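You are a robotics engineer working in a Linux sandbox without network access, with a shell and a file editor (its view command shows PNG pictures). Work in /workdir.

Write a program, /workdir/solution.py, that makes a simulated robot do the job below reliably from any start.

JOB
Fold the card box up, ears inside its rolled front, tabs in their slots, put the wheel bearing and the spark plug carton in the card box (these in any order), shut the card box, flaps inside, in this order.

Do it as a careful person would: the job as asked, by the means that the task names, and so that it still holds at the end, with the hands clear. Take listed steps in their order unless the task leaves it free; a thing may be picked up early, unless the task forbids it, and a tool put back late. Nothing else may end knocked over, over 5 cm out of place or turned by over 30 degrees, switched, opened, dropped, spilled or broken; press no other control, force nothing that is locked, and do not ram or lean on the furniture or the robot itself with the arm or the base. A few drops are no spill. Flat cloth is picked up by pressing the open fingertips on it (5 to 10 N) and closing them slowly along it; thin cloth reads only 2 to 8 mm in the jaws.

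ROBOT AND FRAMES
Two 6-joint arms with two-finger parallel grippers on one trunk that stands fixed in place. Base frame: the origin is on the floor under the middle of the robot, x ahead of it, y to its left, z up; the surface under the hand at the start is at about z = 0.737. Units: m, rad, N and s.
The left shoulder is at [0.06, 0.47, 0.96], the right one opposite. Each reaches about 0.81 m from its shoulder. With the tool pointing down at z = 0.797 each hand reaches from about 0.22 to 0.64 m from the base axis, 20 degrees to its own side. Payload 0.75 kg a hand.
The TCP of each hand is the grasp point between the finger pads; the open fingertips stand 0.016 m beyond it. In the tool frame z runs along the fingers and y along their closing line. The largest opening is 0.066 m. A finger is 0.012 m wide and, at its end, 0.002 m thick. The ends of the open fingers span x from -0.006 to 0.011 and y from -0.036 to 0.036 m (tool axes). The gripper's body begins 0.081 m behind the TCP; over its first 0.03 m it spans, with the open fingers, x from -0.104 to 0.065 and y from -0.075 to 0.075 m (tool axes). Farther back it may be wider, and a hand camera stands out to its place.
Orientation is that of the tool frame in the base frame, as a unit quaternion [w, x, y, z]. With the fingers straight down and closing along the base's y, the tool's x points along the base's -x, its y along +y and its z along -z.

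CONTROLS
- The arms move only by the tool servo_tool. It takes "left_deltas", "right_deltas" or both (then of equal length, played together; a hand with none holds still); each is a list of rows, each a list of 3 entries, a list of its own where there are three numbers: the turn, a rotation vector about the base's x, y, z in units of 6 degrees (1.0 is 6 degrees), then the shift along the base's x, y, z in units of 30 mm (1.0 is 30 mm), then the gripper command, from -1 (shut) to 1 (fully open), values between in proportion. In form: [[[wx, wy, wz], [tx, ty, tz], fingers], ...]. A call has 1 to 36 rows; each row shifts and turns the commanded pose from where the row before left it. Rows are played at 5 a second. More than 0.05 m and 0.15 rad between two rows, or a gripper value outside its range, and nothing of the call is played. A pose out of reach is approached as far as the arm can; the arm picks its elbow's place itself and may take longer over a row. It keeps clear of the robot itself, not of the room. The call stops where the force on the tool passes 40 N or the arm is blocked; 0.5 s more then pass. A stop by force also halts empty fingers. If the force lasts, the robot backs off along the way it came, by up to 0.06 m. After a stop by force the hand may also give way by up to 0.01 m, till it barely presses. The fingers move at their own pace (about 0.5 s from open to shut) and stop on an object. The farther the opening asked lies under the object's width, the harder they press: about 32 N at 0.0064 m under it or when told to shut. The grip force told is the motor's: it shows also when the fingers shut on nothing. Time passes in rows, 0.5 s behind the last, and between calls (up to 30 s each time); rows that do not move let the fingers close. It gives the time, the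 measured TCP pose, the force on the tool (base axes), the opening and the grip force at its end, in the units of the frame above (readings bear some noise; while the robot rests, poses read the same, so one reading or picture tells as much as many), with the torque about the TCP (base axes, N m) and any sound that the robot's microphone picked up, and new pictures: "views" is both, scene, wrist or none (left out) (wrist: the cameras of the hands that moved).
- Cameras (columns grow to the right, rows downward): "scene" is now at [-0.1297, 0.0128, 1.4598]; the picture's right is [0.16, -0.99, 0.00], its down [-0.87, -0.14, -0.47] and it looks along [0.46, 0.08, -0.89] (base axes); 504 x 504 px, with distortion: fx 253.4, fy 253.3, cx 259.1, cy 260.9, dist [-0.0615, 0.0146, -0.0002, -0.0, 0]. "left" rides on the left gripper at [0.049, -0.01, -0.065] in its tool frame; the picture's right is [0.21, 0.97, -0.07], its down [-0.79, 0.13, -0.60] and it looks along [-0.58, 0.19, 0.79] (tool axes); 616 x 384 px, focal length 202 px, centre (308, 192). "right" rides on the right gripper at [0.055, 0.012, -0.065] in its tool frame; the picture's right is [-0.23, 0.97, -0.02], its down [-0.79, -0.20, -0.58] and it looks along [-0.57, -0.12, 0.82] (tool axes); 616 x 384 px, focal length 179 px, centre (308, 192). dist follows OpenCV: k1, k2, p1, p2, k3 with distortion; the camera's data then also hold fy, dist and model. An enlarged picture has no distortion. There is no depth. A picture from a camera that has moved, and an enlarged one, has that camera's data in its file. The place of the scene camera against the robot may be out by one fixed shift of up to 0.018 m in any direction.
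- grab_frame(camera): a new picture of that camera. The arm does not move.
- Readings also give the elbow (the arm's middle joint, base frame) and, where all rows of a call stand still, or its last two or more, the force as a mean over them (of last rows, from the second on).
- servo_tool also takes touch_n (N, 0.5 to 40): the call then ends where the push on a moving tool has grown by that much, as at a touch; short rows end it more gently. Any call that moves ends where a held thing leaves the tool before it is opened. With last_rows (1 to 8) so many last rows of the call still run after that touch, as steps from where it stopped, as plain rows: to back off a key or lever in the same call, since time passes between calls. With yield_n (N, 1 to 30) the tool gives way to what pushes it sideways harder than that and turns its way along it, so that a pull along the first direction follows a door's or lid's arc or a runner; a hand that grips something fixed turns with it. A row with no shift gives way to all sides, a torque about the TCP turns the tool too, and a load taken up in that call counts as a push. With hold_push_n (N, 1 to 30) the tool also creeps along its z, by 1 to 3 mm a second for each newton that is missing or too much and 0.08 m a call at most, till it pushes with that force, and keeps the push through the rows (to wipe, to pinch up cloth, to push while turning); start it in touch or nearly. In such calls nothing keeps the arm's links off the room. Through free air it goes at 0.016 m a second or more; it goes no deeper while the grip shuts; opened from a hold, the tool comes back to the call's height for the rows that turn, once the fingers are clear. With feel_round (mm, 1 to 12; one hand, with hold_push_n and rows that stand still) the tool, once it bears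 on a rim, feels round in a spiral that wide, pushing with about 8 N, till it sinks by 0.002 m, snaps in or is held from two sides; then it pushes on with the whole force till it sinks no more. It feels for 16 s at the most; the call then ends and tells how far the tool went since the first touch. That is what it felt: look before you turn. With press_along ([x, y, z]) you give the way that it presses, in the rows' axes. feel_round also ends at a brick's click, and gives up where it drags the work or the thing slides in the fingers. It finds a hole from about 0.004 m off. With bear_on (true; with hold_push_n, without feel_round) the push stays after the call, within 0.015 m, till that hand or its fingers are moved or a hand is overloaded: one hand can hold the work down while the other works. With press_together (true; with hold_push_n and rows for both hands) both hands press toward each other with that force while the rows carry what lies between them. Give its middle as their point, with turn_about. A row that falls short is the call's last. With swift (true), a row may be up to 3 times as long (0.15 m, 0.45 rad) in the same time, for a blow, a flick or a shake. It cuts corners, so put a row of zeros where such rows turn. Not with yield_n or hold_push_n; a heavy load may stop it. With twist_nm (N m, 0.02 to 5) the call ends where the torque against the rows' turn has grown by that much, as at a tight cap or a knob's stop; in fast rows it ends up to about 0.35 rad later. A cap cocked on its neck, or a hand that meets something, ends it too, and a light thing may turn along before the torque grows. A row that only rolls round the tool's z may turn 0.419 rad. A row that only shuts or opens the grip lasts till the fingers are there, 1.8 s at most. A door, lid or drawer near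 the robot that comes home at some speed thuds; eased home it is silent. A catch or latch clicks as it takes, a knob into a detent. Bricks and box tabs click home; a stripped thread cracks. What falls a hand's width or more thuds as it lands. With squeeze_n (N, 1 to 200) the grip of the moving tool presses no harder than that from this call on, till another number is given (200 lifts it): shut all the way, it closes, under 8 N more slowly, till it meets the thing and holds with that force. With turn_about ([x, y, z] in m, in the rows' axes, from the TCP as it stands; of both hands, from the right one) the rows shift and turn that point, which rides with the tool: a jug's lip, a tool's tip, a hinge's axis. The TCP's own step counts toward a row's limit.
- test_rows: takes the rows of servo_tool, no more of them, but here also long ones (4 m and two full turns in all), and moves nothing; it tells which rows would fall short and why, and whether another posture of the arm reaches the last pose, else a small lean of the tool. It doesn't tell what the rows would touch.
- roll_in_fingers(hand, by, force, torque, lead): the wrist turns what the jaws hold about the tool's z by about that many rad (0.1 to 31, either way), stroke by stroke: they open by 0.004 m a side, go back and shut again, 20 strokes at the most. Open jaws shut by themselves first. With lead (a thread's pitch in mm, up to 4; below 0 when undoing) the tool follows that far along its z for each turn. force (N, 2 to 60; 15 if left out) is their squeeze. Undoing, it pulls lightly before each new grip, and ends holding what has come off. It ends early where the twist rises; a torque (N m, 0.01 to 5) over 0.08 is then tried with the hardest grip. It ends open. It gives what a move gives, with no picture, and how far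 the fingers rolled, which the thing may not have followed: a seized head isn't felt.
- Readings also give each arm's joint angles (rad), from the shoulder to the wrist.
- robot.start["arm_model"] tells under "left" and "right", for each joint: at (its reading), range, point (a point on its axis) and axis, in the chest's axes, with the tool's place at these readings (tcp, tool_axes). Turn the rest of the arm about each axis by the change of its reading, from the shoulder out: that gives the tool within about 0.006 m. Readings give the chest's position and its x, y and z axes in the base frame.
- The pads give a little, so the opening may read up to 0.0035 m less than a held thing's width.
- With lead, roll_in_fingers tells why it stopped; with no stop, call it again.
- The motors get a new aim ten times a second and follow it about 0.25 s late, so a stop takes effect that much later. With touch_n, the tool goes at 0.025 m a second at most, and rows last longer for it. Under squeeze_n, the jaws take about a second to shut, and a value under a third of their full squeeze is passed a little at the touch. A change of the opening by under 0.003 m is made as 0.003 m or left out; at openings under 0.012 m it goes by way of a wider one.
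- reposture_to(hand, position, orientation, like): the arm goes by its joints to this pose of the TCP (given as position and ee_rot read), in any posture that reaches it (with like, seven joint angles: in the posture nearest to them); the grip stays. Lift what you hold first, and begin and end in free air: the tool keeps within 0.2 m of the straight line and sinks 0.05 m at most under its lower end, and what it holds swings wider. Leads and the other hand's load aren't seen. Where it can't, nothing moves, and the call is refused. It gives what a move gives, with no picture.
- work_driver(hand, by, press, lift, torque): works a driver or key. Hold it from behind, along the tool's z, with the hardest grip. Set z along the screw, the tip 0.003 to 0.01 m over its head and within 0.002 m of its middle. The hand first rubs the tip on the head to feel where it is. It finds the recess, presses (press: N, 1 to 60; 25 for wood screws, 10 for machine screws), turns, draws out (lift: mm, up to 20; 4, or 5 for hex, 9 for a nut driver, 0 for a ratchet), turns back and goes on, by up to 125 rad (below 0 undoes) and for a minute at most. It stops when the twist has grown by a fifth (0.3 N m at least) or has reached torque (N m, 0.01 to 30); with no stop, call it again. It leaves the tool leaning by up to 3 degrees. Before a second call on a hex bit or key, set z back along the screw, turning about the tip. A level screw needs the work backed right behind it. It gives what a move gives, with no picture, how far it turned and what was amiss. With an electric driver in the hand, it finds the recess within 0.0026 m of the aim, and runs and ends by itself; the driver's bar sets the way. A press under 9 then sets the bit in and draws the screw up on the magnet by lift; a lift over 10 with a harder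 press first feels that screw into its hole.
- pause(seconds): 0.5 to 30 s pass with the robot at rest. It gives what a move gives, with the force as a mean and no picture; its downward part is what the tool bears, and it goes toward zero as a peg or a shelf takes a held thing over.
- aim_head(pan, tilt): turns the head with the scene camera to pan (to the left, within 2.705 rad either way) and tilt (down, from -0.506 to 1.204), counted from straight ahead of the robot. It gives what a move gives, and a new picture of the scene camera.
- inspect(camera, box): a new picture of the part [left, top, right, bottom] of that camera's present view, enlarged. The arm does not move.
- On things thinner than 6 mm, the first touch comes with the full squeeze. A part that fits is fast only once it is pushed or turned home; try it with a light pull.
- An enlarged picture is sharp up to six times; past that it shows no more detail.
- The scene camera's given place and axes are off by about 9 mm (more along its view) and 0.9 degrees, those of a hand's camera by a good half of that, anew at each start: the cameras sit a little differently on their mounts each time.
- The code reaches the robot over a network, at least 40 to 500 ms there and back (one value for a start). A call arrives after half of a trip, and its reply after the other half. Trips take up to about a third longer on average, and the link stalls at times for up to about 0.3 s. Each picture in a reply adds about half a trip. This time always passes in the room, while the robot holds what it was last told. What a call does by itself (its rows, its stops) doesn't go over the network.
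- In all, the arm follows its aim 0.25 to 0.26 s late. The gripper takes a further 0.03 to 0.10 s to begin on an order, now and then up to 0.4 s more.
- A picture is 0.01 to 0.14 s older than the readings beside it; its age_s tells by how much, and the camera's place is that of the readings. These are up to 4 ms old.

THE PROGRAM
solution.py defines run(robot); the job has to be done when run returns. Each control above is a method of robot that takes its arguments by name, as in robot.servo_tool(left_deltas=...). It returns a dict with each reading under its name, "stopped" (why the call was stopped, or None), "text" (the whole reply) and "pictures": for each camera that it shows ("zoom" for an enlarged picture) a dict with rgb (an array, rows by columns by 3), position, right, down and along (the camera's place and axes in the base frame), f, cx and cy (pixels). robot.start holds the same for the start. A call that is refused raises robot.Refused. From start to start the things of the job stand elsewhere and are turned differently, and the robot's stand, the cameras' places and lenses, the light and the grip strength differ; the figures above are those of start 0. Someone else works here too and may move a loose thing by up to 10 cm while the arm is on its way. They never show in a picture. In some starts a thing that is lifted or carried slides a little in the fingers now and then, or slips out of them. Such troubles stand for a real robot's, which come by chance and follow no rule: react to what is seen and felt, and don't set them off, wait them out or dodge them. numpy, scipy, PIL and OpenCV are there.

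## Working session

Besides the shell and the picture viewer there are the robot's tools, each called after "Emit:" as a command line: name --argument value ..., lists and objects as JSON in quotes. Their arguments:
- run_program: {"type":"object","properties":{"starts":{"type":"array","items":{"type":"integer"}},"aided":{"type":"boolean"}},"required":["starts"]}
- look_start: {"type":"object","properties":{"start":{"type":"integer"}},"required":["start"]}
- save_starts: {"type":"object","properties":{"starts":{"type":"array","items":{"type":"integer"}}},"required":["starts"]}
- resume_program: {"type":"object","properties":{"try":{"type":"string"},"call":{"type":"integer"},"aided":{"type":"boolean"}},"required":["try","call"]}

Start 0 reads:
clock: 0.0
left_position: [0.3629, 0.2083, 0.9983]
left_ee_rot: [-0.005, 0.001, 1.0, 0.005]
left_wrist_force: [-0.1, 0.2, -0.1]
left_moment: [-0.02, -0.06, 0.03]
left_gripper_width: 0.0659
left_finger_force: 0.0
left_joint angles: [0.712, 0.162, 0.0, 1.571, 0.0, 1.424, 0.712]
left_elbow: [0.1411, 0.4002, 1.247]
right_position: [0.3464, -0.0714, 1.0046]
right_ee_rot: [-0.004, 0.0, 1.0, -0.006]
right_wrist_force: [0.0, -0.8, 0.6]
right_moment: [0.0, 0.08, -0.01]
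right_gripper_width: 0.0659
right_finger_force: 0.1
right_joint angles: [0.948, 0.492, 0.0, 1.052, 0.0, 1.613, 0.946]
right_elbow: [0.1731, -0.3121, 1.1961]
chest position: [0.0, 0.0001, 0.96]
chest axes: [[1.0, -0.0004, 0.0], [0.0004, 1.0, 0.0], [0.0, 0.0, 1.0]]
head pan, tilt: [0.162, 1.087]
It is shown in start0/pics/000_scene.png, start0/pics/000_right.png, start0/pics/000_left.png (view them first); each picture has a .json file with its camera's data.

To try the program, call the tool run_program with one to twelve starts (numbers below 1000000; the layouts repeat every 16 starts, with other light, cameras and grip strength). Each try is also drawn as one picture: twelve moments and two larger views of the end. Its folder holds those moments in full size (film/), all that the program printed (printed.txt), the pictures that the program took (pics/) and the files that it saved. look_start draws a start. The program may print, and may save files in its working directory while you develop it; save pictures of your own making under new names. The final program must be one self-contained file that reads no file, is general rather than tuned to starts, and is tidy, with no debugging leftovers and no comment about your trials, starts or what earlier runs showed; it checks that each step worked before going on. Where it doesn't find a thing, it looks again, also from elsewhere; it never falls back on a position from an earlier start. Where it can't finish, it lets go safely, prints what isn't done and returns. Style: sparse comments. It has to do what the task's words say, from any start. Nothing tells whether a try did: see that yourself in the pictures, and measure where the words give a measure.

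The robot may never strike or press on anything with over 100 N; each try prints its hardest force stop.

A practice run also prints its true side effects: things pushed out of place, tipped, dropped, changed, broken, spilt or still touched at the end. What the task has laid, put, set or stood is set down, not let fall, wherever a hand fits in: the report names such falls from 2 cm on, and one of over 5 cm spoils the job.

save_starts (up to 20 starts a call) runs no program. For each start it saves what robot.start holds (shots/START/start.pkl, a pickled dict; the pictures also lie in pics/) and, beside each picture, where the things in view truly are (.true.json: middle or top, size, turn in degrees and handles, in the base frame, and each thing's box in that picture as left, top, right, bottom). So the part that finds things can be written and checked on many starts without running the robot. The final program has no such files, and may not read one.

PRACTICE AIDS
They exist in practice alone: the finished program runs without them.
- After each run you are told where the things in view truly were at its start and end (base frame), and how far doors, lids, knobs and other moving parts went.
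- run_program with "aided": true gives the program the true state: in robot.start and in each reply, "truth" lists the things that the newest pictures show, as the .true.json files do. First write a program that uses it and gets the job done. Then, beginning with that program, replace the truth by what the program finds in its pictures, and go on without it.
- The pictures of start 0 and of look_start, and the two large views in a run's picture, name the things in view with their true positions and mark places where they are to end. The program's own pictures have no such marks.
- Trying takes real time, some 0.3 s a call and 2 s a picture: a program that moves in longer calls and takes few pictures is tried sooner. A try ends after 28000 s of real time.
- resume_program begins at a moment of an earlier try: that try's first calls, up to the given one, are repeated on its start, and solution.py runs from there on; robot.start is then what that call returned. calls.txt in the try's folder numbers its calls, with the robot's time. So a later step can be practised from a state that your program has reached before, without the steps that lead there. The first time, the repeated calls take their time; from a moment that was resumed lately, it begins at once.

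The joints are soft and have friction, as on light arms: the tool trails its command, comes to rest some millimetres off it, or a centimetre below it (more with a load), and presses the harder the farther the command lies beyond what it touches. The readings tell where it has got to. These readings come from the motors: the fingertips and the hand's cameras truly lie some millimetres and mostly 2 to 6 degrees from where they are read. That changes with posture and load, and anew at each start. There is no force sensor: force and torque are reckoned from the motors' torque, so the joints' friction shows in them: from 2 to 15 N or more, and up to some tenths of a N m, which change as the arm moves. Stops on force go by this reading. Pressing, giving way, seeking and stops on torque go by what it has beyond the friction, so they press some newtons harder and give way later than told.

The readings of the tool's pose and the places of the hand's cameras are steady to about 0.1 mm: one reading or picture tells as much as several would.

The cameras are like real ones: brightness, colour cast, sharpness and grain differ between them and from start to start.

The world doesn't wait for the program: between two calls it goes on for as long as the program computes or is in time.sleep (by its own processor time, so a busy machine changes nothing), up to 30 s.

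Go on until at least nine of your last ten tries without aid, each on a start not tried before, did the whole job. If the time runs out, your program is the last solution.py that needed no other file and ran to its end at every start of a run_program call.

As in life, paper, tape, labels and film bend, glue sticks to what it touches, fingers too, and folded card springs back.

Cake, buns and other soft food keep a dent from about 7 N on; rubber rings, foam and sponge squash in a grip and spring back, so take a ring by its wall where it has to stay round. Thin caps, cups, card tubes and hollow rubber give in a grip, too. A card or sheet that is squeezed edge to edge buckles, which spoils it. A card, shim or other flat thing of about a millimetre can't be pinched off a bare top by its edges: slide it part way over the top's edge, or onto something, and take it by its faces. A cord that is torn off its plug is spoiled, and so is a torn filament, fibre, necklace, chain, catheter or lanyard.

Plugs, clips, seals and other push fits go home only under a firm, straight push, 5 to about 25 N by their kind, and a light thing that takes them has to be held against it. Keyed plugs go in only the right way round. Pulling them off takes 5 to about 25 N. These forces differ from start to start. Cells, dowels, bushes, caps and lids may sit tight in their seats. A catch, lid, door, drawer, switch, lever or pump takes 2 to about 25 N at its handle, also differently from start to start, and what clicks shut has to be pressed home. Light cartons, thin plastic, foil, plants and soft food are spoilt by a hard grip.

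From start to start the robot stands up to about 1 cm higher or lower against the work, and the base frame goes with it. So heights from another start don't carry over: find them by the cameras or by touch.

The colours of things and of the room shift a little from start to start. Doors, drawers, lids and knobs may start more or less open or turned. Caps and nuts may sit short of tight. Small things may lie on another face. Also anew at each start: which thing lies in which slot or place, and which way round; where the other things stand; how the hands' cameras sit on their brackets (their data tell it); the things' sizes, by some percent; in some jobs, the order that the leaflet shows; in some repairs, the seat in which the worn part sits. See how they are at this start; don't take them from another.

```bash
cd /workdir; ls -laR . | head -50; cat start0/pics/*.json; nproc; free -g; python3 -c "import cv2, scipy, numpy; print(cv2.__version__, scipy.__version__, numpy.__version__)"; pip list 2>/dev/null | head -80
```

```text
.:
total 16
drwxr-xr-x  4 agent agent 4096 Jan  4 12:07 .
drwxr-xr-x 22 root  root  4096 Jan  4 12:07 ..
drwxr-xr-x  2 agent agent 4096 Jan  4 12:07 pics
drwxr-xr-x  3 agent agent 4096 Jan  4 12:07 start0

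./pics:
total 8
drwxr-xr-x 2 agent agent 4096 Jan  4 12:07 .
drwxr-xr-x 4 agent agent 4096 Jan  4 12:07 ..

./start0:
total 12
drwxr-xr-x 3 agent agent 4096 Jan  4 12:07 .
drwxr-xr-x 4 agent agent 4096 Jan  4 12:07 ..
drwxr-xr-x 2 agent agent 4096 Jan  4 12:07 pics

./start0/pics:
total 1108
drwxr-xr-x 2 agent agent   4096 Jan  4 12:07 .
drwxr-xr-x 3 agent agent   4096 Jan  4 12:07 ..
-rw-r--r-- 1 agent agent    197 Jan  1  1970 000_left.json
-rw-r--r-- 1 agent agent 361003 Jan  1  1970 000_left.png
-rw-r--r-- 1 agent agent    200 Jan  1  1970 000_right.json
-rw-r--r-- 1 agent agent 386521 Jan  1  1970 000_right.png
-rw-r--r-- 1 agent agent    274 Jan  1  1970 000_scene.json
-rw-r--r-- 1 agent agent 357505 Jan  1  1970 000_scene.png
{"position": [0.3161, 0.1962, 1.0652], "right": [-0.209, 0.9739, 0.0882], "down": [0.7941, 0.1163, 0.5966], "along": [0.5707, 0.1947, -0.7977], "f": 202.4, "cx": 308.0, "cy": 192.0, "age_s": 0.045}{"position": [0.2914, -0.0582, 1.0703], "right": [0.2332, 0.9724, 0.0035], "down": [0.7963, -0.1931, 0.5733], "along": [0.5581, -0.1309, -0.8194], "f": 178.7, "cx": 308.0, "cy": 192.0, "age_s": 0.032}{"position": [-0.1297, 0.0128, 1.4598], "right": [0.1615, -0.9869, 0.0], "down": [-0.8734, -0.143, -0.4656], "along": [0.4595, 0.0752, -0.885], "f": 253.4, "cx": 259.1, "cy": 260.9, "fy": 253.3, "dist": [-0.0615, 0.0146, -0.0002, -0.0, 0], "model": "radial", "age_s": 0.029}2
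               total        used        free      shared  buff/cache   available
Mem:               3           0           3           0           0           3
Swap:              0           0           0
4.12.0 1.16.1 2.3.5
```

View /workdir/start0/pics/000_scene.png

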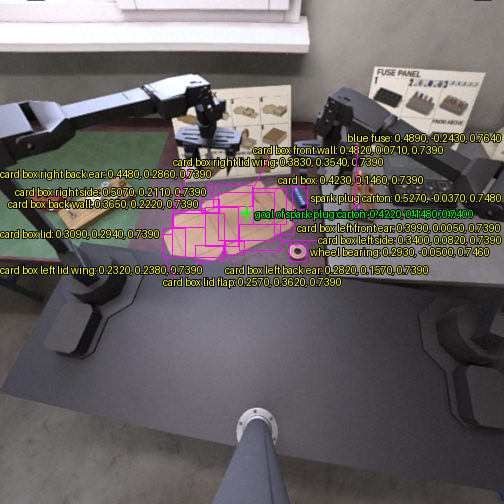

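View /workdir/start0/pics/000_right.png

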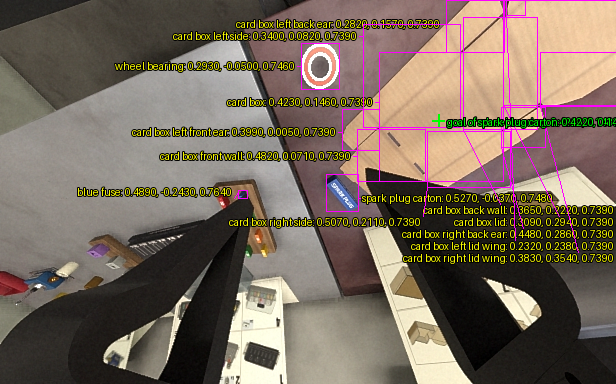

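View /workdir/start0/pics/000_left.png

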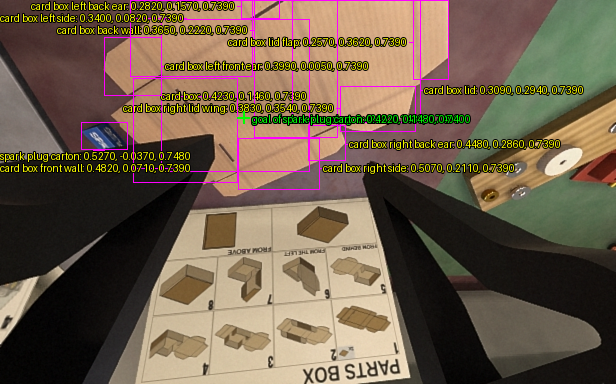

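Emit:
save_starts --starts '[0,1,2,3,4,5,6,7,8,9,10,11,12,13,14,15]'

```text
shots/0: start.pkl, pics/000_scene.true.json, pics/000_right.true.json, pics/000_left.true.json
shots/1: start.pkl, pics/000_scene.true.json, pics/000_right.true.json, pics/000_left.true.json
shots/2: start.pkl, pics/000_scene.true.json, pics/000_right.true.json, pics/000_left.true.json
shots/3: start.pkl, pics/000_scene.true.json, pics/000_right.true.json, pics/000_left.true.json
shots/4: start.pkl, pics/000_scene.true.json, pics/000_right.true.json, pics/000_left.true.json
shots/5: start.pkl, pics/000_scene.true.json, pics/000_right.true.json, pics/000_left.true.json
shots/6: start.pkl, pics/000_scene.true.json, pics/000_right.true.json, pics/000_left.true.json
shots/7: start.pkl, pics/000_scene.true.json, pics/000_right.true.json, pics/000_left.true.json
shots/8: start.pkl, pics/000_scene.true.json, pics/000_right.true.json, pics/000_left.true.json
shots/9: start.pkl, pics/000_scene.true.json, pics/000_right.true.json, pics/000_left.true.json
shots/10: start.pkl, pics/000_scene.true.json, pics/000_right.true.json, pics/000_left.true.json
shots/11: start.pkl, pics/000_scene.true.json, pics/000_right.true.json, pics/000_left.true.json
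shots/12: start.pkl, pics/000_scene.true.json, pics/000_right.true.json, pics/000_left.true.json
shots/13: start.pkl, pics/000_scene.true.json, pics/000_right.true.json, pics/000_left.true.json
shots/14: start.pkl, pics/000_scene.true.json, pics/000_right.true.json, pics/000_left.true.json
shots/15: start.pkl, pics/000_scene.true.json, pics/000_right.true.json, pics/000_left.true.json
```

Emit:
look_start --start 1

```text
clock: 0.0
left_position: [0.3388, 0.1047, 1.0459]
left_ee_rot: [-0.003, 0.0, 1.0, 0.005]
left_wrist_force: [-0.1, -0.1, 0.8]
left_moment: [-0.02, 0.02, 0.0]
left_gripper_width: 0.0661
left_finger_force: 0.2
left_joint angles: [0.92, 0.368, 0.0, 1.112, -0.002, 1.676, 0.918]
left_elbow: [0.1591, 0.3402, 1.2181]
right_position: [0.3675, -0.1997, 1.015]
right_ee_rot: [-0.005, -0.001, 1.0, -0.005]
right_wrist_force: [0.0, -0.3, -0.7]
right_moment: [0.01, -0.06, 0.01]
right_gripper_width: 0.0661
right_finger_force: 0.0
right_joint angles: [0.723, 0.185, 0.0, 1.484, 0.0, 1.489, 0.719]
right_elbow: [0.1451, -0.395, 1.2443]
chest position: [0.0001, -0.0002, 0.9598]
chest axes: [[1.0, 0.0, 0.0], [0.0, 1.0, 0.0], [0.0, 0.0, 1.0]]
head pan, tilt: [-0.281, 0.803]
pictures: runs/002_start1/pics/000_scene.png, runs/002_start1/pics/000_right.png, runs/002_start1/pics/000_left.png
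```

```bash
cd /workdir; ls shots/0 shots/0/pics; python3 - <<'E'
import json,pickle
d=json.load(open('shots/0/pics/000_scene.true.json'))
print(json.dumps(d)[:9000])
s=pickle.load(open('shots/0/start.pkl','rb'))
for k,v in s.items():
    if k!='pictures': print(k,repr(v))
for k,v in s['pictures'].items(): print(k,{a:b for a,b in v.items() if a!='rgb'})
E
```

```text
shots/0:
pics
start.pkl

shots/0/pics:
000_left.json
000_left.png
000_left.true.json
000_right.json
000_right.png
000_right.true.json
000_scene.json
000_scene.png
000_scene.true.json
{"time_s": 0.0, "things": [{"name": "card box", "centre": [0.423, 0.146, 0.739], "size": [0.163, 0.143, 0.003], "yaw": 38.0, "tilt": 0, "foot_top_z": [0.737, 0.74], "box": [218, 192, 274, 240]}, {"name": "wheel bearing", "centre": [0.293, -0.05, 0.746], "size": [0.055, 0.053, 0.017], "yaw": -118.0, "tilt": 0, "foot_top_z": [0.737, 0.754], "box": [289, 244, 306, 261]}, {"name": "card box inside", "top": [0.422, 0.148, 0.74], "size": [0.136, 0.106], "yaw": 38.0}, {"name": "spark plug carton", "centre": [0.527, -0.037, 0.748], "size": [0.09, 0.025, 0.022], "yaw": 27.0, "tilt": 0, "foot_top_z": [0.737, 0.759], "box": [292, 186, 307, 209]}, {"name": "card box back wall", "centre": [0.365, 0.222, 0.739], "moves": "turns", "axis": [0.79, 0.61, 0.0], "pivot": [0.379, 0.203, 0.739], "now": -0.0, "shut_open": [90.0, 0.0], "box": [205, 207, 238, 246]}, {"name": "card box left back ear", "centre": [0.282, 0.157, 0.739], "handles": [[0.277, 0.179, 0.739]], "moves": "turns", "axis": [0.79, 0.61, 0.0], "pivot": [0.297, 0.135, 0.739], "now": 0.0, "shut_open": [90.0, 0.0], "box": [225, 241, 244, 255]}, {"name": "card box lid", "centre": [0.309, 0.294, 0.739], "moves": "turns", "axis": [0.79, 0.61, 0.0], "pivot": [0.35, 0.241, 0.739], "now": -0.0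, "shut_open": [90.0, 0.0], "box": [172, 213, 224, 257]}, {"name": "card box left front ear", "centre": [0.399, 0.005, 0.739], "handles": [[0.421, -0.007, 0.739]], "moves": "turns", "axis": [-0.79, -0.61, 0.0], "pivot": [0.381, 0.028, 0.739], "now": -0.0, "shut_open": [90.0, 0.0], "box": [274, 218, 293, 234]}, {"name": "card box right back ear", "centre": [0.448, 0.286, 0.739], "handles": [[0.433, 0.3, 0.739]], "moves": "turns", "axis": [0.79, 0.61, 0.0], "pivot": [0.466, 0.265, 0.739], "now": 0.0, "shut_open": [90.0, 0.0], "box": [201, 199, 219, 212]}, {"name": "card box left side", "centre": [0.34, 0.082, 0.739], "moves": "turns", "axis": [-0.61, 0.79, 0.0], "pivot": [0.359, 0.097, 0.739], "now": -0.0, "shut_open": [90.0, 0.0], "box": [239, 224, 280, 250]}, {"name": "card box left lid wing", "centre": [0.232, 0.238, 0.739], "handles": [[0.214, 0.238, 0.739]], "moves": "turns", "axis": [-0.61, 0.79, 0.0], "pivot": [0.248, 0.247, 0.739], "now": 0.0, "shut_open": [90.0, 0.0], "box": [195, 245, 223, 261]}, {"name": "card box right side", "centre": [0.507, 0.211, 0.739], "moves": "turns", "axis": [0.61, -0.79, 0.0], "pivot": [0.488, 0.196, 0.739], "now": -0.0, "shut_open": [90.0, 0.0], "box": [213, 185, 252, 206]}, {"name": "card box right lid wing", "centre": [0.383, 0.354, 0.739], "handles": [[0.387, 0.372, 0.739]], "moves": "turns", "axis": [0.61, -0.79, 0.0], "pivot": [0.37, 0.341, 0.739], "now": 0.0, "shut_open": [90.0, 0.0], "box": [173, 210, 205, 227]}, {"name": "card box front wall", "centre": [0.482, 0.071, 0.739], "moves": "turns", "axis": [-0.79, -0.61, 0.0], "pivot": [0.467, 0.09, 0.739], "now": -0.0, "shut_open": [90.0, 0.0], "box": [253, 188, 286, 224]}, {"name": "card box lid flap", "centre": [0.257, 0.362, 0.739], "handles": [[0.249, 0.372, 0.739]], "moves":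 "turns", "axis": [0.79, 0.61, 0.0], "pivot": [0.269, 0.346, 0.739], "now": 0.0, "shut_open": [90.0, 0.0], "box": [163, 228, 185, 257]}, {"name": "blue fuse", "centre": [0.489, -0.243, 0.764], "size": [0.009, 0.029, 0.034], "yaw": -94.0, "tilt": 0, "foot_top_z": [0.747, 0.781], "box": [355, 204, 360, 214]}]}
stopped None
text 'clock: 0.0\nleft_position: [0.3629, 0.2083, 0.9983]\nleft_ee_rot: [-0.005, 0.001, 1.0, 0.005]\nleft_wrist_force: [-0.1, 0.2, -0.1]\nleft_moment: [-0.02, -0.06, 0.03]\nleft_gripper_width: 0.0659\nleft_finger_force: 0.0\nleft_joint angles: [0.712, 0.162, 0.0, 1.571, 0.0, 1.424, 0.712]\nleft_elbow: [0.1411, 0.4002, 1.247]\nright_position: [0.3464, -0.0714, 1.0046]\nright_ee_rot: [-0.004, 0.0, 1.0, -0.006]\nright_wrist_force: [0.0, -0.8, 0.6]\nright_moment: [0.0, 0.08, -0.01]\nright_gripper_width: 0.0659\nright_finger_force: 0.1\nright_joint angles: [0.948, 0.492, 0.0, 1.052, 0.0, 1.613, 0.946]\nright_elbow: [0.1731, -0.3121, 1.1961]\nchest position: [0.0, 0.0001, 0.96]\nchest axes: [[1.0, -0.0004, 0.0], [0.0004, 1.0, 0.0], [0.0, 0.0, 1.0]]\nhead pan, tilt: [0.162, 1.087]'
clock 0.0
left_position [0.3629, 0.2083, 0.9983]
left_ee_rot [-0.005, 0.001, 1.0, 0.005]
left_wrist_force [-0.1, 0.2, -0.1]
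left_moment [-0.02, -0.06, 0.03]
left_gripper_width 0.0659
left_finger_force 0.0
left_joint angles [0.712, 0.162, 0.0, 1.571, 0.0, 1.424, 0.712]
left_elbow [0.1411, 0.4002, 1.247]
right_position [0.3464, -0.0714, 1.0046]
right_ee_rot [-0.004, 0.0, 1.0, -0.006]
right_wrist_force [0.0, -0.8, 0.6]
right_moment [0.0, 0.08, -0.01]
right_gripper_width 0.0659
right_finger_force 0.1
right_joint angles [0.948, 0.492, 0.0, 1.052, 0.0, 1.613, 0.946]
right_elbow [0.1731, -0.3121, 1.1961]
chest position [0.0, 0.0001, 0.96]
chest axes [[1.0, -0.0004, 0.0], [0.0004, 1.0, 0.0], [0.0, 0.0, 1.0]]
head pan, tilt [0.162, 1.087]
arm_model {'left': {'at': [0.71279, 0.16162, 0.0, 1.57149, -0.00017, 1.42332, 0.7114], 'range': [[-3.05433, 3.05433], [-1.81514, 1.22173], [0.0, 0.0], [0.03491, 3.10669], [-3.05433, 3.05433], [-1.8326, 2.19911], [-3.05433, 3.05433]], 'point': [[0.06, 0.47, -0.048], [0.06, 0.47, 0.0], [0.06, 0.47, 0.0], [0.141, 0.4, 0.2865], [0.2903, 0.2709, 0.2542], [0.365, 0.2064, 0.238], [0.3638, 0.2074, 0.1333]], 'axis': [[0.0, 0.0, -1.0], [0.6539, 0.7566, 0.0], [0.0, 0.0, 0.0], [0.6539, 0.7566, 0.0], [-0.7466, 0.6453, 0.1616], [0.6539, 0.7566, 0.0001], [0.0112, -0.0099, 0.9999]], 'slides': [False, False, False, False, False, False, False], 'tcp': [0.3628, 0.2084, 0.0383], 'tool_axes': [[-0.9999, 0.0006, 0.0104], [0.0007, 1.0, 0.0099], [-0.0104, 0.0099, -0.9999]]}, 'right': {'at': [0.94754, 0.49236, 0.0, 1.05174, 0.00052, 1.61338, 0.94614], 'range': [[-3.05433, 3.05433], [-1.81514, 1.22173], [0.0, 0.0], [0.03491, 3.10669], [-3.05433, 3.05433], [-1.8326, 2.19911], [-3.05433, 3.05433]], 'point': [[0.06, -0.47, -0.0481], [0.06, -0.47, 0.0], [0.06, -0.47, 0.0], [0.1734, -0.3122, 0.2362], [0.2901, -0.1499, 0.2416], [0.3484, -0.0687, 0.2443], [0.3474, -0.07, 0.1395]], 'axis': [[0.0, 0.0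, 1.0], [-0.812, 0.5836, 0.0], [0.0, 0.0, 0.0], [-0.812, 0.5836, 0.0], [0.5834, 0.8117, 0.0268], [-0.812, 0.5836, 0.0006], [-0.0096, -0.0124, -0.9999]], 'slides': [False, False, False, False, False, False, False], 'tcp': [0.3466, -0.0712, 0.0446], 'tool_axes': [[-1.0, -0.0006, 0.0089], [-0.0007, 0.9999, -0.0124], [-0.0089, -0.0124, -0.9999]]}}
scene {'position': array([-0.1297,  0.0128,  1.4598]), 'right': array([ 0.1615, -0.9869,  0.    ]), 'down': array([-0.8734, -0.143 , -0.4656]), 'along': array([ 0.4595,  0.0752, -0.885 ]), 'f': 253.4, 'cx': 259.1, 'cy': 260.9, 'fy': 253.3, 'dist': array([-0.0615,  0.0146, -0.0002, -0.    ,  0.    ]), 'model': 'radial', 'age_s': 0.029}
right {'position': array([ 0.2914, -0.0582,  1.0703]), 'right': array([0.2332, 0.9724, 0.0035]), 'down': array([ 0.7963, -0.1931,  0.5733]), 'along': array([ 0.5581, -0.1309, -0.8194]), 'f': 178.7, 'cx': 308.0, 'cy': 192.0, 'age_s': 0.032}
left {'position': array([0.3161, 0.1962, 1.0652]), 'right': array([-0.209 ,  0.9739,  0.0882]), 'down': array([0.7941, 0.1163, 0.5966]), 'along': array([ 0.5707,  0.1947, -0.7977]), 'f': 202.4, 'cx': 308.0, 'cy': 192.0, 'age_s': 0.045}
```

```bash
cd /workdir; mkdir -p v; python3 - <<'E'
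from PIL import Image
for n,rng in enumerate([range(0,9),range(9,16)]):
    W=Image.new('RGB',(504*3,504*3))
    for i,s in enumerate(rng):
        W.paste(Image.open(f'shots/{s}/pics/000_scene.png'),((i%3)*504,(i//3)*504))
    W.save(f'v/all{n}.png')
E
```

```text
(no output)
```

View /workdir/v/all0.png

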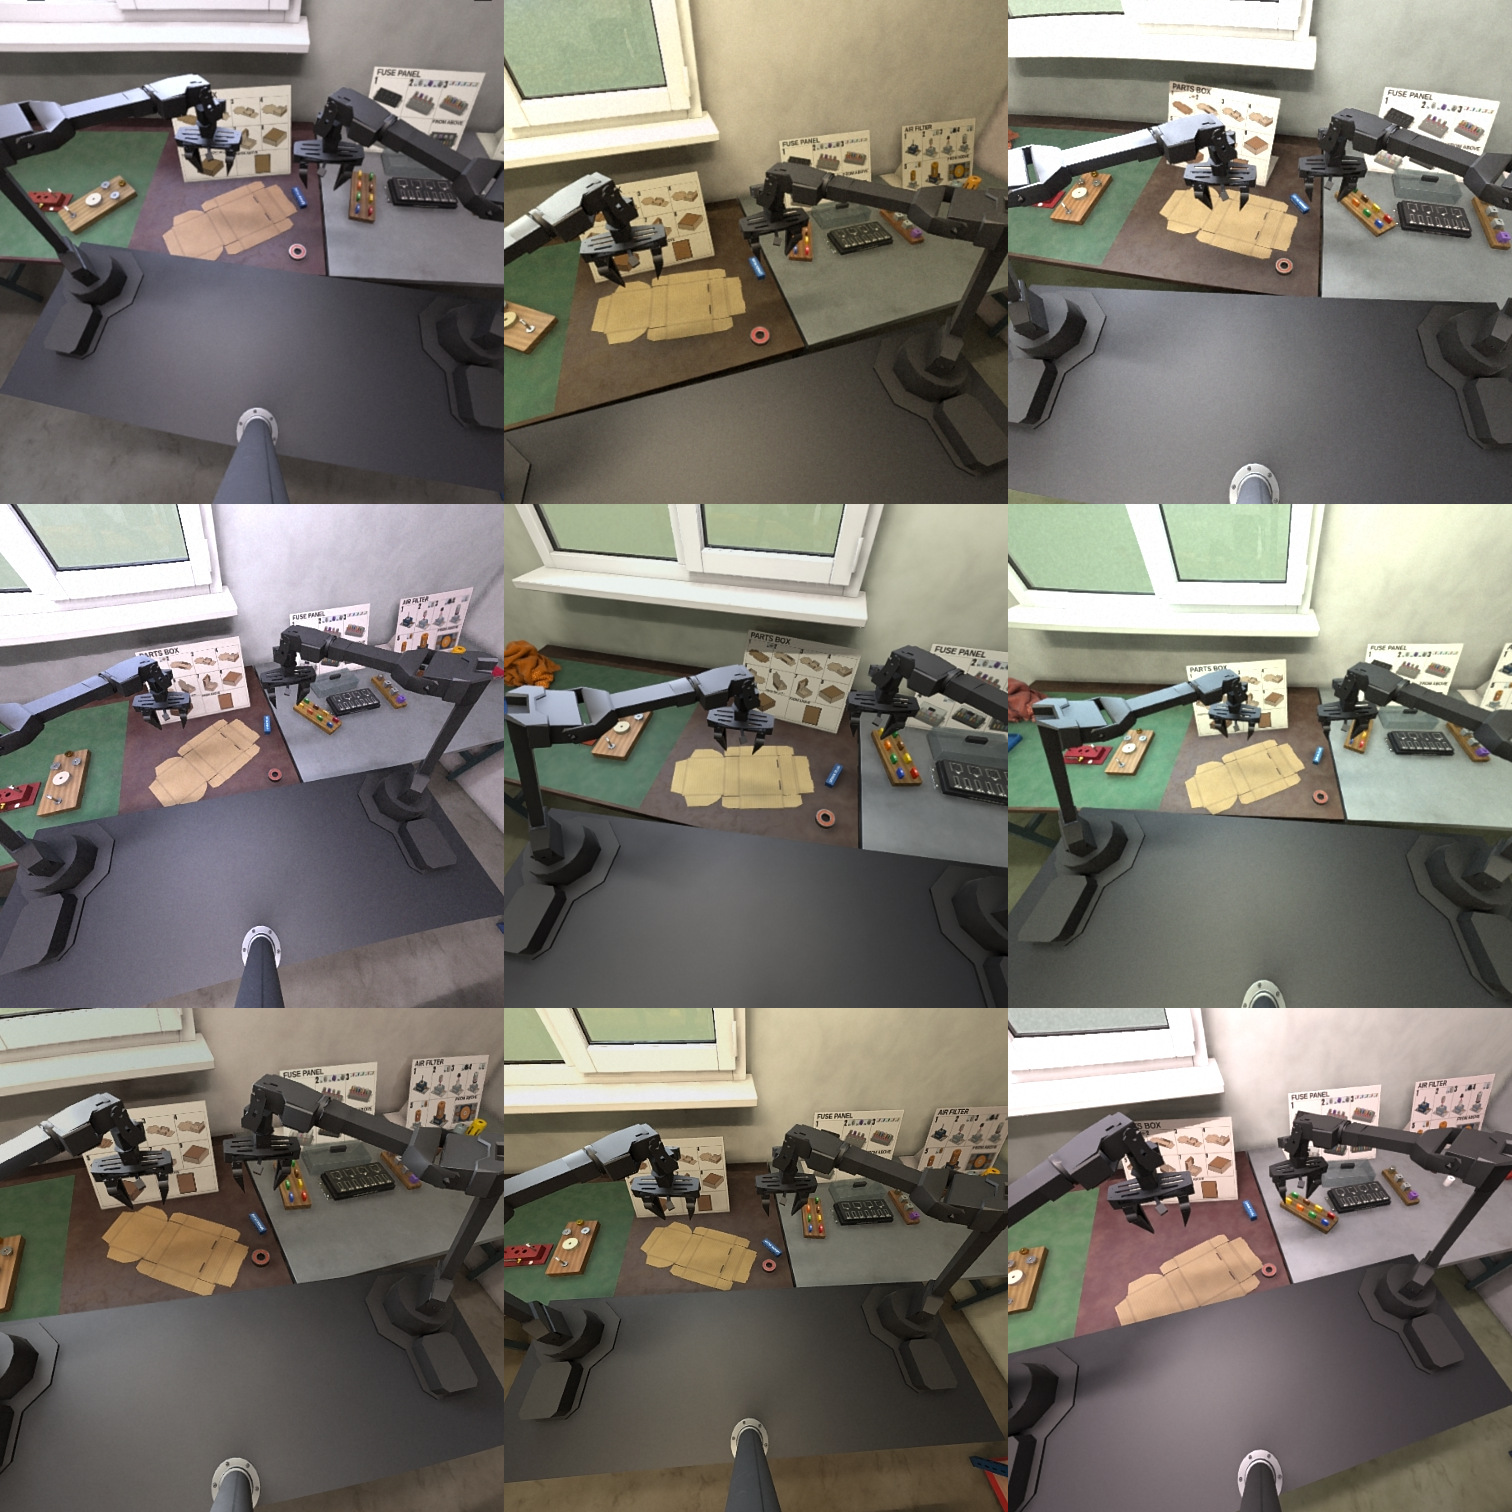

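```bash
cd /workdir; python3 - <<'E'
import json,pickle,numpy as np
for s in range(16):
    T={}
    for c in ['scene','left','right']:
        for t in json.load(open(f'shots/{s}/pics/000_{c}.true.json'))['things']: T[t['name']]=t
    b=T['card box'];i=T['card box inside']
    print(s,b['centre'],b['size'],b['yaw'],i['size'],'| brg',T['wheel bearing']['centre'],T['wheel bearing']['size'],'| crt',T['spark plug carton']['centre'],T['spark plug carton']['size'],T['spark plug carton']['yaw'], [k for k in T if not k.startswith('card box') and k not in('wheel bearing','spark plug carton')])
    if s in (0,1,2):
        y=np.radians(b['yaw']);R=np.array([[np.cos(y),np.sin(y),0],[-np.sin(y),np.cos(y),0],[0,0,1]]);c=np.array(b['centre'])
        for k,t in T.items():
            if 'pivot' in t:
                print('    ',k,np.round(R@(np.array(t['centre'])-c)*1000),'piv',np.round(R@(np.array(t['pivot'])-c)*1000),np.round(R@t['axis'],1),[np.round(R@(np.array(h)-c)*1000) for h in t.get('handles',[])])
E
```

```text
0 [0.423, 0.146, 0.739] [0.163, 0.143, 0.003] 38.0 [0.136, 0.106] | brg [0.293, -0.05, 0.746] [0.055, 0.053, 0.017] | crt [0.527, -0.037, 0.748] [0.09, 0.025, 0.022] 27.0 ['blue fuse']
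     card box back wall [ 1. 96.  0.] piv [ 0. 72.  0.] [ 1. -0.  0.] []
     card box left back ear [-104.   95.    0.] piv [-106.   69.    0.] [ 1. -0.  0.] [array([-95., 116.,   0.])]
     card box lid [  1. 187.   0.] piv [  1. 120.   0.] [ 1. -0.  0.] []
     card box left front ear [-106.  -96.    0.] piv [-106.  -67.    0.] [-1.  0.  0.] [array([ -96., -119.,    0.])]
     card box right back ear [106.  95.   0.] piv [107.  67.   0.] [ 1. -0.  0.] [array([103., 115.,   0.])]
     card box left side [-105.    1.    0.] piv [-81.   1.   0.] [0. 1. 0.] []
     card box left lid wing [-94. 190.   0.] piv [-76. 187.   0.] [0. 1. 0.] [array([-108.,  201.,    0.])]
     card box right side [106.  -0.   0.] piv [82. -1.  0.] [-0. -1.  0.] []
     card box right lid wing [ 97. 189.   0.] piv [ 78. 186.   0.] [-0. -1.  0.] [array([111., 200.,   0.])]
     card box front wall [  0. -95.   0.] piv [  0. -71.   0.] [-1.  0.  0.] []
     card box lid flap [  2. 272.   0.] piv [  2. 252.   0.] [ 1. -0.  0.] [array([  2., 285.,   0.])]
1 [0.49, 0.035, 0.744] [0.163, 0.143, 0.003] -5.0 [0.136, 0.106] | brg [0.304, -0.149, 0.751] [0.055, 0.053, 0.017] | crt [0.566, -0.212, 0.754] [0.093, 0.025, 0.022] 6.0 ['blue fuse', 'red fuse']
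     card box inner wall [   0. -150.    0.] piv [  -0. -125.    0.] [-1.  0.  0.] [array([   0., -166.,    0.])]
     card box left front ear [-105.  -97.    0.] piv [-106.  -67.    0.] [-1.  0.  0.] [array([ -96., -120.,    0.])]
     card box left back ear [-105.   96.    0.] piv [-105.   69.    0.] [ 1. -0.  0.] [array([-95., 116.,   0.])]
     card box left side [-105.    1.    0.] piv [-81.   1.   0.] [0. 1. 0.] []
     card box wall top [  -0. -122.    0.] piv [   0. -119.    0.] [-1.  0.  0.] []
     card box front wall [  0. -95.   0.] piv [  0. -71.   0.] [-1.  0.  0.] []
     card box left lid wing [-94. 190.   0.] piv [-77. 187.   0.] [0. 1. 0.] [array([-108.,  201.,    0.])]
     card box back wall [ 1. 96.  0.] piv [ 1. 72.  0.] [ 1. -0.  0.] []
     card box lid [  1. 187.   0.] piv [  0. 121.   0.] [ 1. -0.  0.] []
     card box right front ear [106. -97.   0.] piv [106. -68.   0.] [-1.  0.  0.] [array([ 102., -120.,    0.])]
2 [0.493, 0.07, 0.746] [0.163, 0.143, 0.003] -16.0 [0.136, 0.106] | brg [0.31, -0.064, 0.754] [0.051, 0.05, 0.019] | crt [0.575, -0.124, 0.755] [0.086, 0.024, 0.021] 33.0 ['green fuse', 'blue fuse', 'orange fuse']
     card box left side [-105.    1.    0.] piv [-81.   1.   0.] [0. 1. 0.] []
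     card box inner wall [   0. -150.    0.] piv [   1. -126.    0.] [-1.  0.  0.] [array([   1., -165.,    0.])]
     card box left front ear [-105.  -97.    0.] piv [-105.  -68.    0.] [-1.  0.  0.] [array([ -96., -120.,    0.])]
     card box wall top [   1. -123.    0.] piv [   1. -119.    0.] [-1.  0.  0.] []
     card box front wall [  0. -96.   0.] piv [  0. -71.   0.] [-1.  0.  0.] []
     card box left back ear [-105.   96.    0.] piv [-106.   68.    0.] [ 1. -0.  0.] [array([-96., 116.,   0.])]
     card box right front ear [106. -97.   0.] piv [107. -67.   0.] [-1.  0.  0.] [array([ 102., -120.,    0.])]
     card box back wall [ 0. 97.  0.] piv [ 0. 72.  0.] [ 1. -0.  0.] []
     card box left lid wing [-95. 190.   0.] piv [-77. 187.   0.] [0. 1. 0.] [array([-109.,  201.,    0.])]
3 [0.43, 0.061, 0.737] [0.163, 0.143, 0.003] 35.0 [0.136, 0.106] | brg [0.267, -0.143, 0.745] [0.05, 0.049, 0.018] | crt [0.519, -0.165, 0.748] [0.09, 0.025, 0.024] -10.0 []
4 [0.429, 0.053, 0.75] [0.163, 0.143, 0.003] 9.0 [0.136, 0.106] | brg [0.288, -0.159, 0.758] [0.056, 0.055, 0.018] | crt [0.452, -0.195, 0.759] [0.092, 0.025, 0.021] -25.0 ['blue fuse']
5 [0.428, 0.062, 0.747] [0.163, 0.143, 0.003] 29.0 [0.136, 0.106] | brg [0.309, -0.174, 0.754] [0.054, 0.053, 0.018] | crt [0.507, -0.183, 0.757] [0.085, 0.023, 0.022] -19.0 []
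6 [0.383, 0.074, 0.749] [0.163, 0.143, 0.003] -29.0 [0.136, 0.106] | brg [0.314, -0.143, 0.757] [0.056, 0.055, 0.019] | crt [0.451, -0.157, 0.758] [0.084, 0.023, 0.02] 18.0 []
7 [0.38, 0.123, 0.741] [0.163, 0.143, 0.003] -22.0 [0.136, 0.106] | brg [0.313, -0.107, 0.749] [0.053, 0.051, 0.019] | crt [0.4, -0.128, 0.75] [0.093, 0.025, 0.02] 37.0 ['blue fuse']
8 [0.319, 0.039, 0.746] [0.163, 0.143, 0.003] 19.0 [0.136, 0.106] | brg [0.279, -0.16, 0.754] [0.048, 0.047, 0.018] | crt [0.557, -0.161, 0.757] [0.091, 0.025, 0.023] -172.0 ['green fuse', 'orange fuse', 'blue fuse', 'yellow fuse', 'fuse rack', 'brown fuse', 'red fuse']
9 [0.392, 0.179, 0.742] [0.163, 0.143, 0.003] 17.0 [0.136, 0.106] | brg [0.413, -0.1, 0.75] [0.051, 0.05, 0.018] | crt [0.503, -0.095, 0.752] [0.088, 0.024, 0.023] -73.0 ['red fuse', 'blue fuse']
10 [0.408, 0.125, 0.747] [0.163, 0.143, 0.003] 23.0 [0.136, 0.106] | brg [0.334, -0.075, 0.754] [0.048, 0.047, 0.018] | crt [0.487, -0.104, 0.757] [0.094, 0.026, 0.023] -8.0 ['blue fuse', 'green fuse']
11 [0.344, 0.068, 0.741] [0.163, 0.143, 0.003] 2.0 [0.136, 0.106] | brg [0.358, -0.134, 0.748] [0.048, 0.047, 0.019] | crt [0.492, -0.079, 0.75] [0.082, 0.022, 0.022] 16.0 ['blue fuse', 'red fuse', 'green fuse']
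12 [0.394, 0.09, 0.749] [0.163, 0.143, 0.003] -7.0 [0.136, 0.106] | brg [0.288, -0.126, 0.756] [0.054, 0.052, 0.017] | crt [0.56, -0.132, 0.758] [0.084, 0.023, 0.021] -9.0 []
13 [0.423, 0.108, 0.75] [0.163, 0.143, 0.003] -12.0 [0.136, 0.106] | brg [0.319, -0.118, 0.757] [0.053, 0.052, 0.017] | crt [0.545, -0.145, 0.761] [0.092, 0.025, 0.024] 113.0 []
14 [0.446, 0.124, 0.74] [0.163, 0.143, 0.003] -32.0 [0.136, 0.106] | brg [0.314, -0.06, 0.747] [0.053, 0.052, 0.017] | crt [0.431, -0.113, 0.75] [0.085, 0.023, 0.024] 58.0 []
15 [0.339, 0.115, 0.747] [0.163, 0.143, 0.003] 7.0 [0.136, 0.106] | brg [0.325, -0.135, 0.755] [0.053, 0.052, 0.019] | crt [0.56, -0.093, 0.757] [0.094, 0.026, 0.021] -62.0 ['relay rack']
```

View /workdir/v/all1.png

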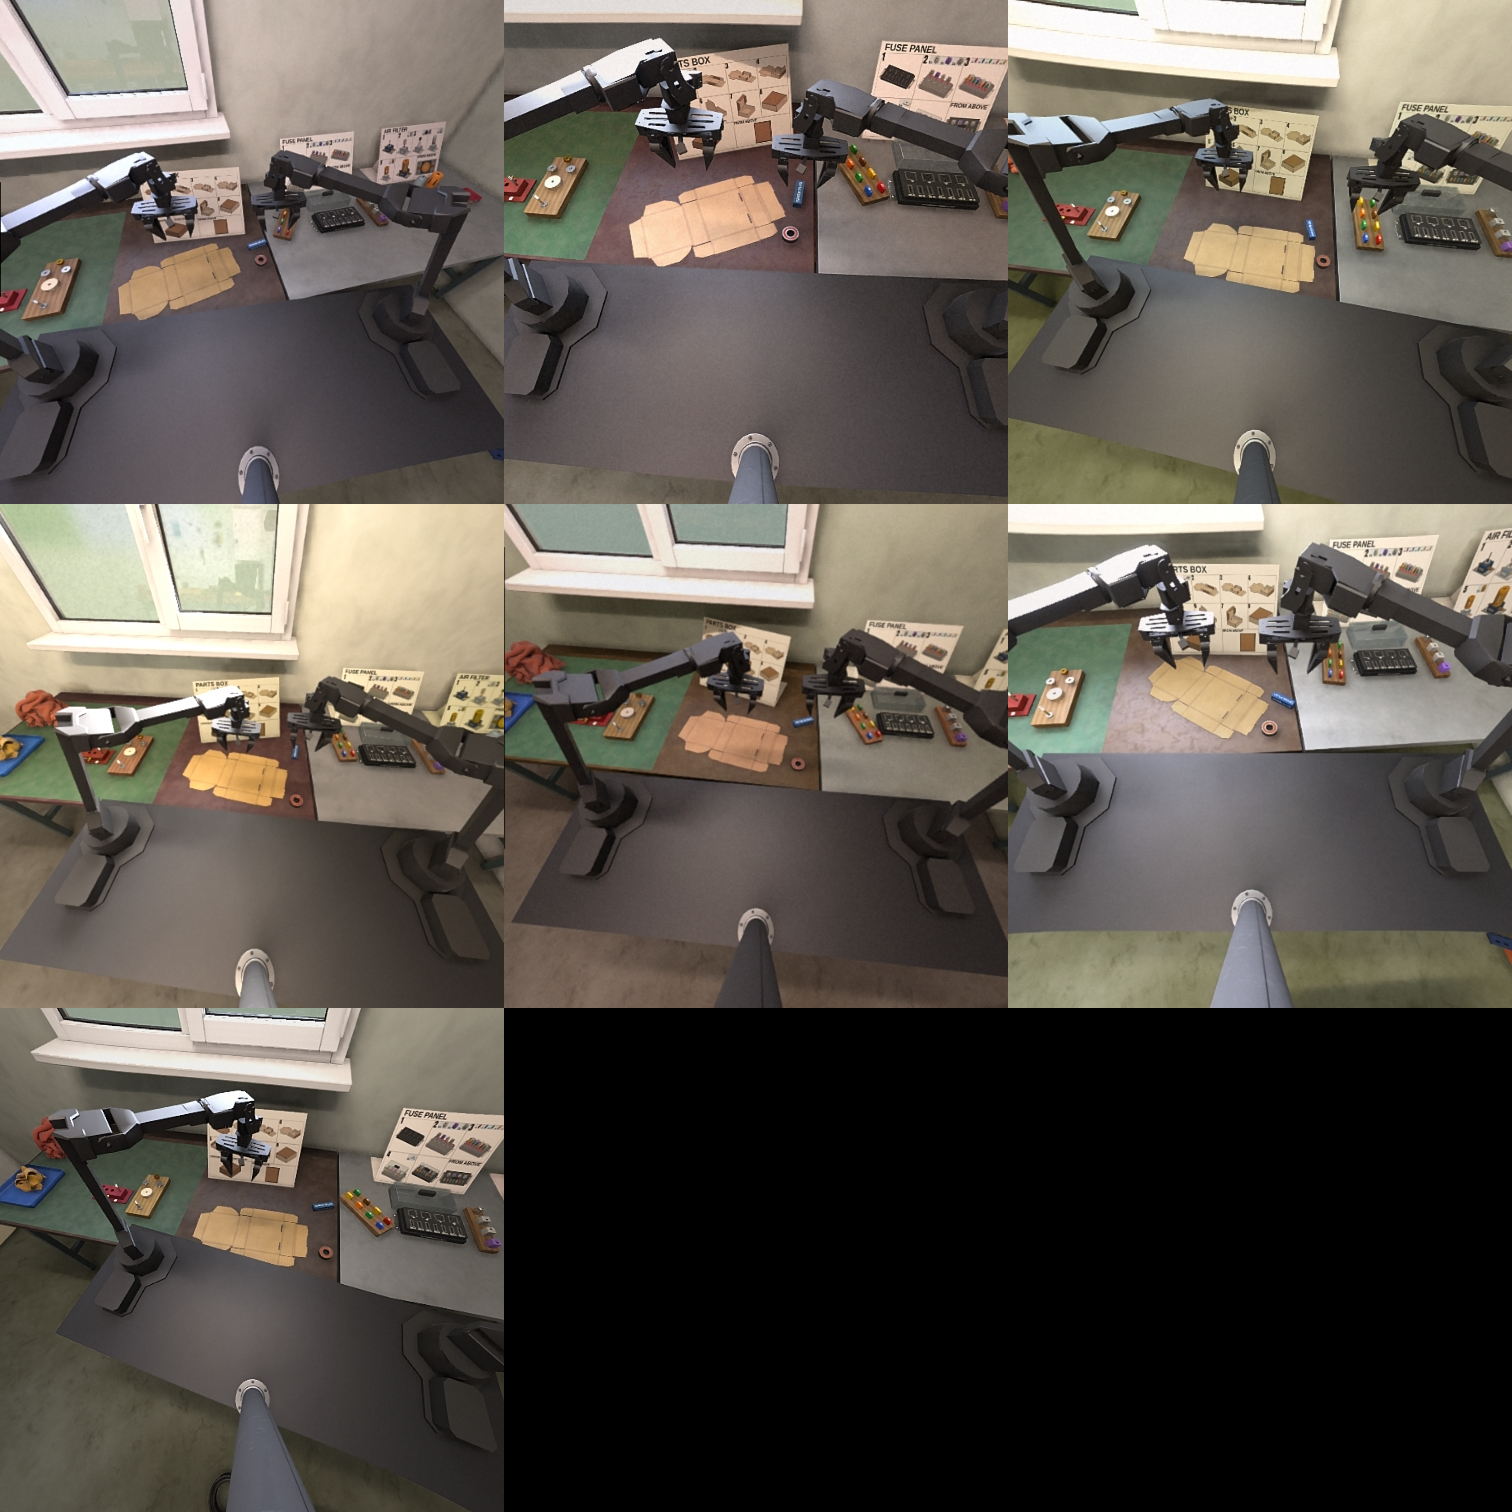

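```bash
cd /workdir; cat > solution.py <<'E'
import numpy as np
from PIL import Image
def run(robot):
    s=robot.start
    L=np.array(s['left_position']);R=np.array(s['right_position'])
    dl=(np.array([0.33,0.50,1.05])-L)/0.03/15; dr=(np.array([0.33,-0.35,1.05])-R)/0.03/15
    r=robot.servo_tool(left_deltas=[[[0,0,0],dl.tolist(),1]]*15,right_deltas=[[[0,0,0],dr.tolist(),-1]]*15,views='both')
    print(r['text']); print(r.keys()); print(r.get('truth'))
    r=robot.aim_head(pan=0.2,tilt=0.85)
    print(r['text'])
    for b in ([190,190,340,340],[190,120,330,260],[200,150,284,234],[240,150,324,234],[180,240,264,324],[240,220,324,304]):
        r=robot.inspect(camera='scene',box=b)
        print(r['text']); print({k:(v if k!='rgb' else v.shape) for k,v in r['pictures']['zoom'].items()})
E
```

```text
(no output)
```

Emit:
run_program --starts '[12]' --aided true

```text
start 12: the program ran to its end; ended at 8 s after 8 calls; force stops 0; side effects: none; picture: runs/003_start12/film.png
truly, at the start (base frame, m): card box middle [0.394, 0.09, 0.749], turned -7.0 degrees; wheel bearing middle [0.288, -0.126, 0.756], turned -68.0 degrees; card box inside top [0.395, 0.092, 0.751], turned -7.0 degrees; spark plug carton middle [0.56, -0.132, 0.758], turned -9.0 degrees; card box left side middle [0.29, 0.104, 0.749], turned to -0.0 degrees (shut 90.0, open 0.0); card box left back ear middle [0.302, 0.198, 0.749], turned to 0.0 degrees (shut 90.0, open 0.0); card box back wall middle [0.407, 0.185, 0.749], turned to -0.0 degrees (shut 90.0, open 0.0); card box left front ear middle [0.277, 0.007, 0.749], turned to -0.0 degrees (shut 90.0, open 0.0); card box front wall middle [0.382, -0.005, 0.749], turned to -0.0 degrees (shut 90.0, open 0.0);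 card box wall top middle [0.379, -0.032, 0.749], turned to -0.0 degrees (shut 90.0, open 0.0); card box inner wall middle [0.375, -0.059, 0.749], turned to 0.0 degrees (shut 90.0, open 0.0); card box right side middle [0.499, 0.076, 0.749], turned to -0.0 degrees (shut 90.0, open 0.0); card box left lid wing middle [0.324, 0.29, 0.749], turned to 0.0 degrees (shut 90.0, open 0.0); card box lid middle [0.418, 0.275, 0.749], turned to -0.0 degrees (shut 90.0, open 0.0); card box right back ear middle [0.511, 0.171, 0.749], turned to 0.0 degrees (shut 90.0, open 0.0); card box right front ear middle [0.487, -0.02, 0.749], turned to -0.0 degrees (shut 90.0, open 0.0)
truly, at the end (base frame, m): card box middle [0.394, 0.09, 0.749], turned -7.0 degrees; wheel bearing middle [0.288, -0.126, 0.756], turned -68.0 degrees; card box inside top [0.395, 0.092, 0.751], turned -7.0 degrees; spark plug carton middle [0.56, -0.132, 0.758], turned -9.0 degrees; polishing arbor middle [0.37, 0.664, 0.788], turned -88.0 degrees; felt wheel middle [0.453, 0.666, 0.781], turned -88.0 degrees; card box lid flap middle [0.429, 0.36, 0.749], turned to 0.0 degrees (shut 90.0, open 0.0); steel flange middle [0.516, 0.633, 0.783], turned -88.0 degrees; blue fuse middle [0.556, -0.364, 0.774], turned -82.0 degrees; arbor holder middle [0.457, 0.666, 0.766], turned -88.0 degrees; red fuse middle [0.562, -0.407, 0.774], turned -82.0 degrees; card box left lid wing middle [0.324, 0.29, 0.749], turned to 0.0 degrees (shut 90.0, open 0.0); steel flange middle [0.514, 0.702, 0.783], turned -88.0 degrees; card box lid middle [0.418, 0.275, 0.749], turned to -0.0 degrees (shut 90.0, open 0.0); knurled nut middle [0.562, 0.669, 0.78], turned -88.0 degrees; green fuse middle [0.613, -0.356, 0.774], turned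 -82.0 degrees
truly, parts that move: card box left side turns from 90 (shut) to 0 (open) degrees: -0 at the start, -0 to -0 on the way, -0 at the end; card box left back ear turns from 90 (shut) to 0 (open) degrees: 0 at the start, 0 to 0 on the way, 0 at the end; card box back wall turns from 90 (shut) to 0 (open) degrees: -0 at the start, -0 to -0 on the way, -0 at the end; card box left front ear turns from 90 (shut) to 0 (open) degrees: -0 at the start, -0 to -0 on the way, -0 at the end; card box front wall turns from 90 (shut) to 0 (open) degrees: -0 at the start, -0 to -0 on the way, -0 at the end; card box wall top turns from 90 (shut) to 0 (open) degrees: -0 at the start, -0 to -0 on the way, -0 at the end; card box inner wall turns from 90 (shut) to 0 (open) degrees: 0 at the start, 0 to 0 on the way, 0 at the end; card box right side turns from 90 (shut) to 0 (open) degrees: -0 at the start, -0 to -0 on the way, -0 at the end
]
left_wrist_force: [-0.3, -1.0, -6.4]
left_moment: [0.08, -0.3, -0.01]
left_gripper_width: 0.0661
left_finger_force: 0.0
left_joint angles: [-0.11, -0.271, 0.0, 1.892, 0.007, 1.548, -0.112]
left_elbow: [0.037, 0.4681, 1.2651]
right_position: [0.3316, -0.3477, 1.0516]
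right_ee_rot: [-0.007, 0.0, 1.0, -0.003]
right_wrist_force: [9.8, 4.9, 3.3]
right_moment: [-0.04, -0.23, -0.03]
right_gripper_width: 0.0
right_finger_force: 20.1
right_joint angles: [0.422, -0.192, 0.0, 1.812, 0.002, 1.538, 0.421]
right_elbow: [0.061, -0.4699, 1.2661]
chest position: [-0.0001, -0.0, 0.96]
chest axes: [[1.0, 0.0, 0.0], [0.0, 1.0, 0.0], [0.0, 0.0, 1.0]]
head pan, tilt: [0.199, 0.85]
3.34 times; it has an f, cx and cy of its own
{'position': array([-0.1104,  0.0195,  1.4808]), 'right': array([ 0.1975, -0.9803,  0.    ]), 'down': array([-0.7363, -0.1483, -0.6603]), 'along': array([ 0.6472,  0.1304, -0.751 ]), 'f': 654.4, 'cx': 210.4, 'cy': 210.5, 'age_s': 0.038, 'rgb': (504, 504, 3)}
3.59 times; it has an f, cx and cy of its own
{'position': array([-0.1104,  0.0195,  1.4808]), 'right': array([ 0.1975, -0.9803,  0.    ]), 'down': array([-0.7363, -0.1483, -0.6603]), 'along': array([ 0.6472,  0.1304, -0.751 ]), 'f': 703.1, 'cx': 225.4, 'cy': 478.2, 'age_s': 0.051, 'rgb': (504, 504, 3)}
5.99 times; it has an f, cx and cy of its own
{'position': array([-0.1104,  0.0195,  1.4808]), 'right': array([ 0.1975, -0.9803,  0.    ]), 'down': array([-0.7363, -0.1483, -0.6603]), 'along': array([ 0.6472,  0.1304, -0.751 ]), 'f': 1173.6, 'cx': 316.3, 'cy': 617.3, 'age_s': 0.037, 'rgb': (504, 504, 3)}
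5.99 times; it has an f, cx and cy of its own
{'position': array([-0.1104,  0.0195,  1.4808]), 'right': array([ 0.1975, -0.9803,  0.    ]), 'down': array([-0.7363, -0.1483, -0.6603]), 'along': array([ 0.6472,  0.1304, -0.751 ]), 'f': 1172.5, 'cx': 76.3, 'cy': 617.2, 'age_s': 0.034, 'rgb': (504, 504, 3)}
5.97 times; it has an f, cx and cy of its own
{'position': array([-0.1104,  0.0195,  1.4808]), 'right': array([ 0.1975, -0.9803,  0.    ]), 'down': array([-0.7363, -0.1483, -0.6603]), 'along': array([ 0.6472,  0.1304, -0.751 ]), 'f': 1169.1, 'cx': 436.1, 'cy': 77.0, 'age_s': 0.05, 'rgb': (504, 504, 3)}
5.98 times; it has an f, cx and cy of its own
{'position': array([-0.1104,  0.0195,  1.4808]), 'right': array([ 0.1975, -0.9803,  0.    ]), 'down': array([-0.7363, -0.1483, -0.6603]), 'along': array([ 0.6472,  0.1304, -0.751 ]), 'f': 1170.2, 'cx': 76.6, 'cy': 196.6, 'age_s': 0.026, 'rgb': (504, 504, 3)}
```

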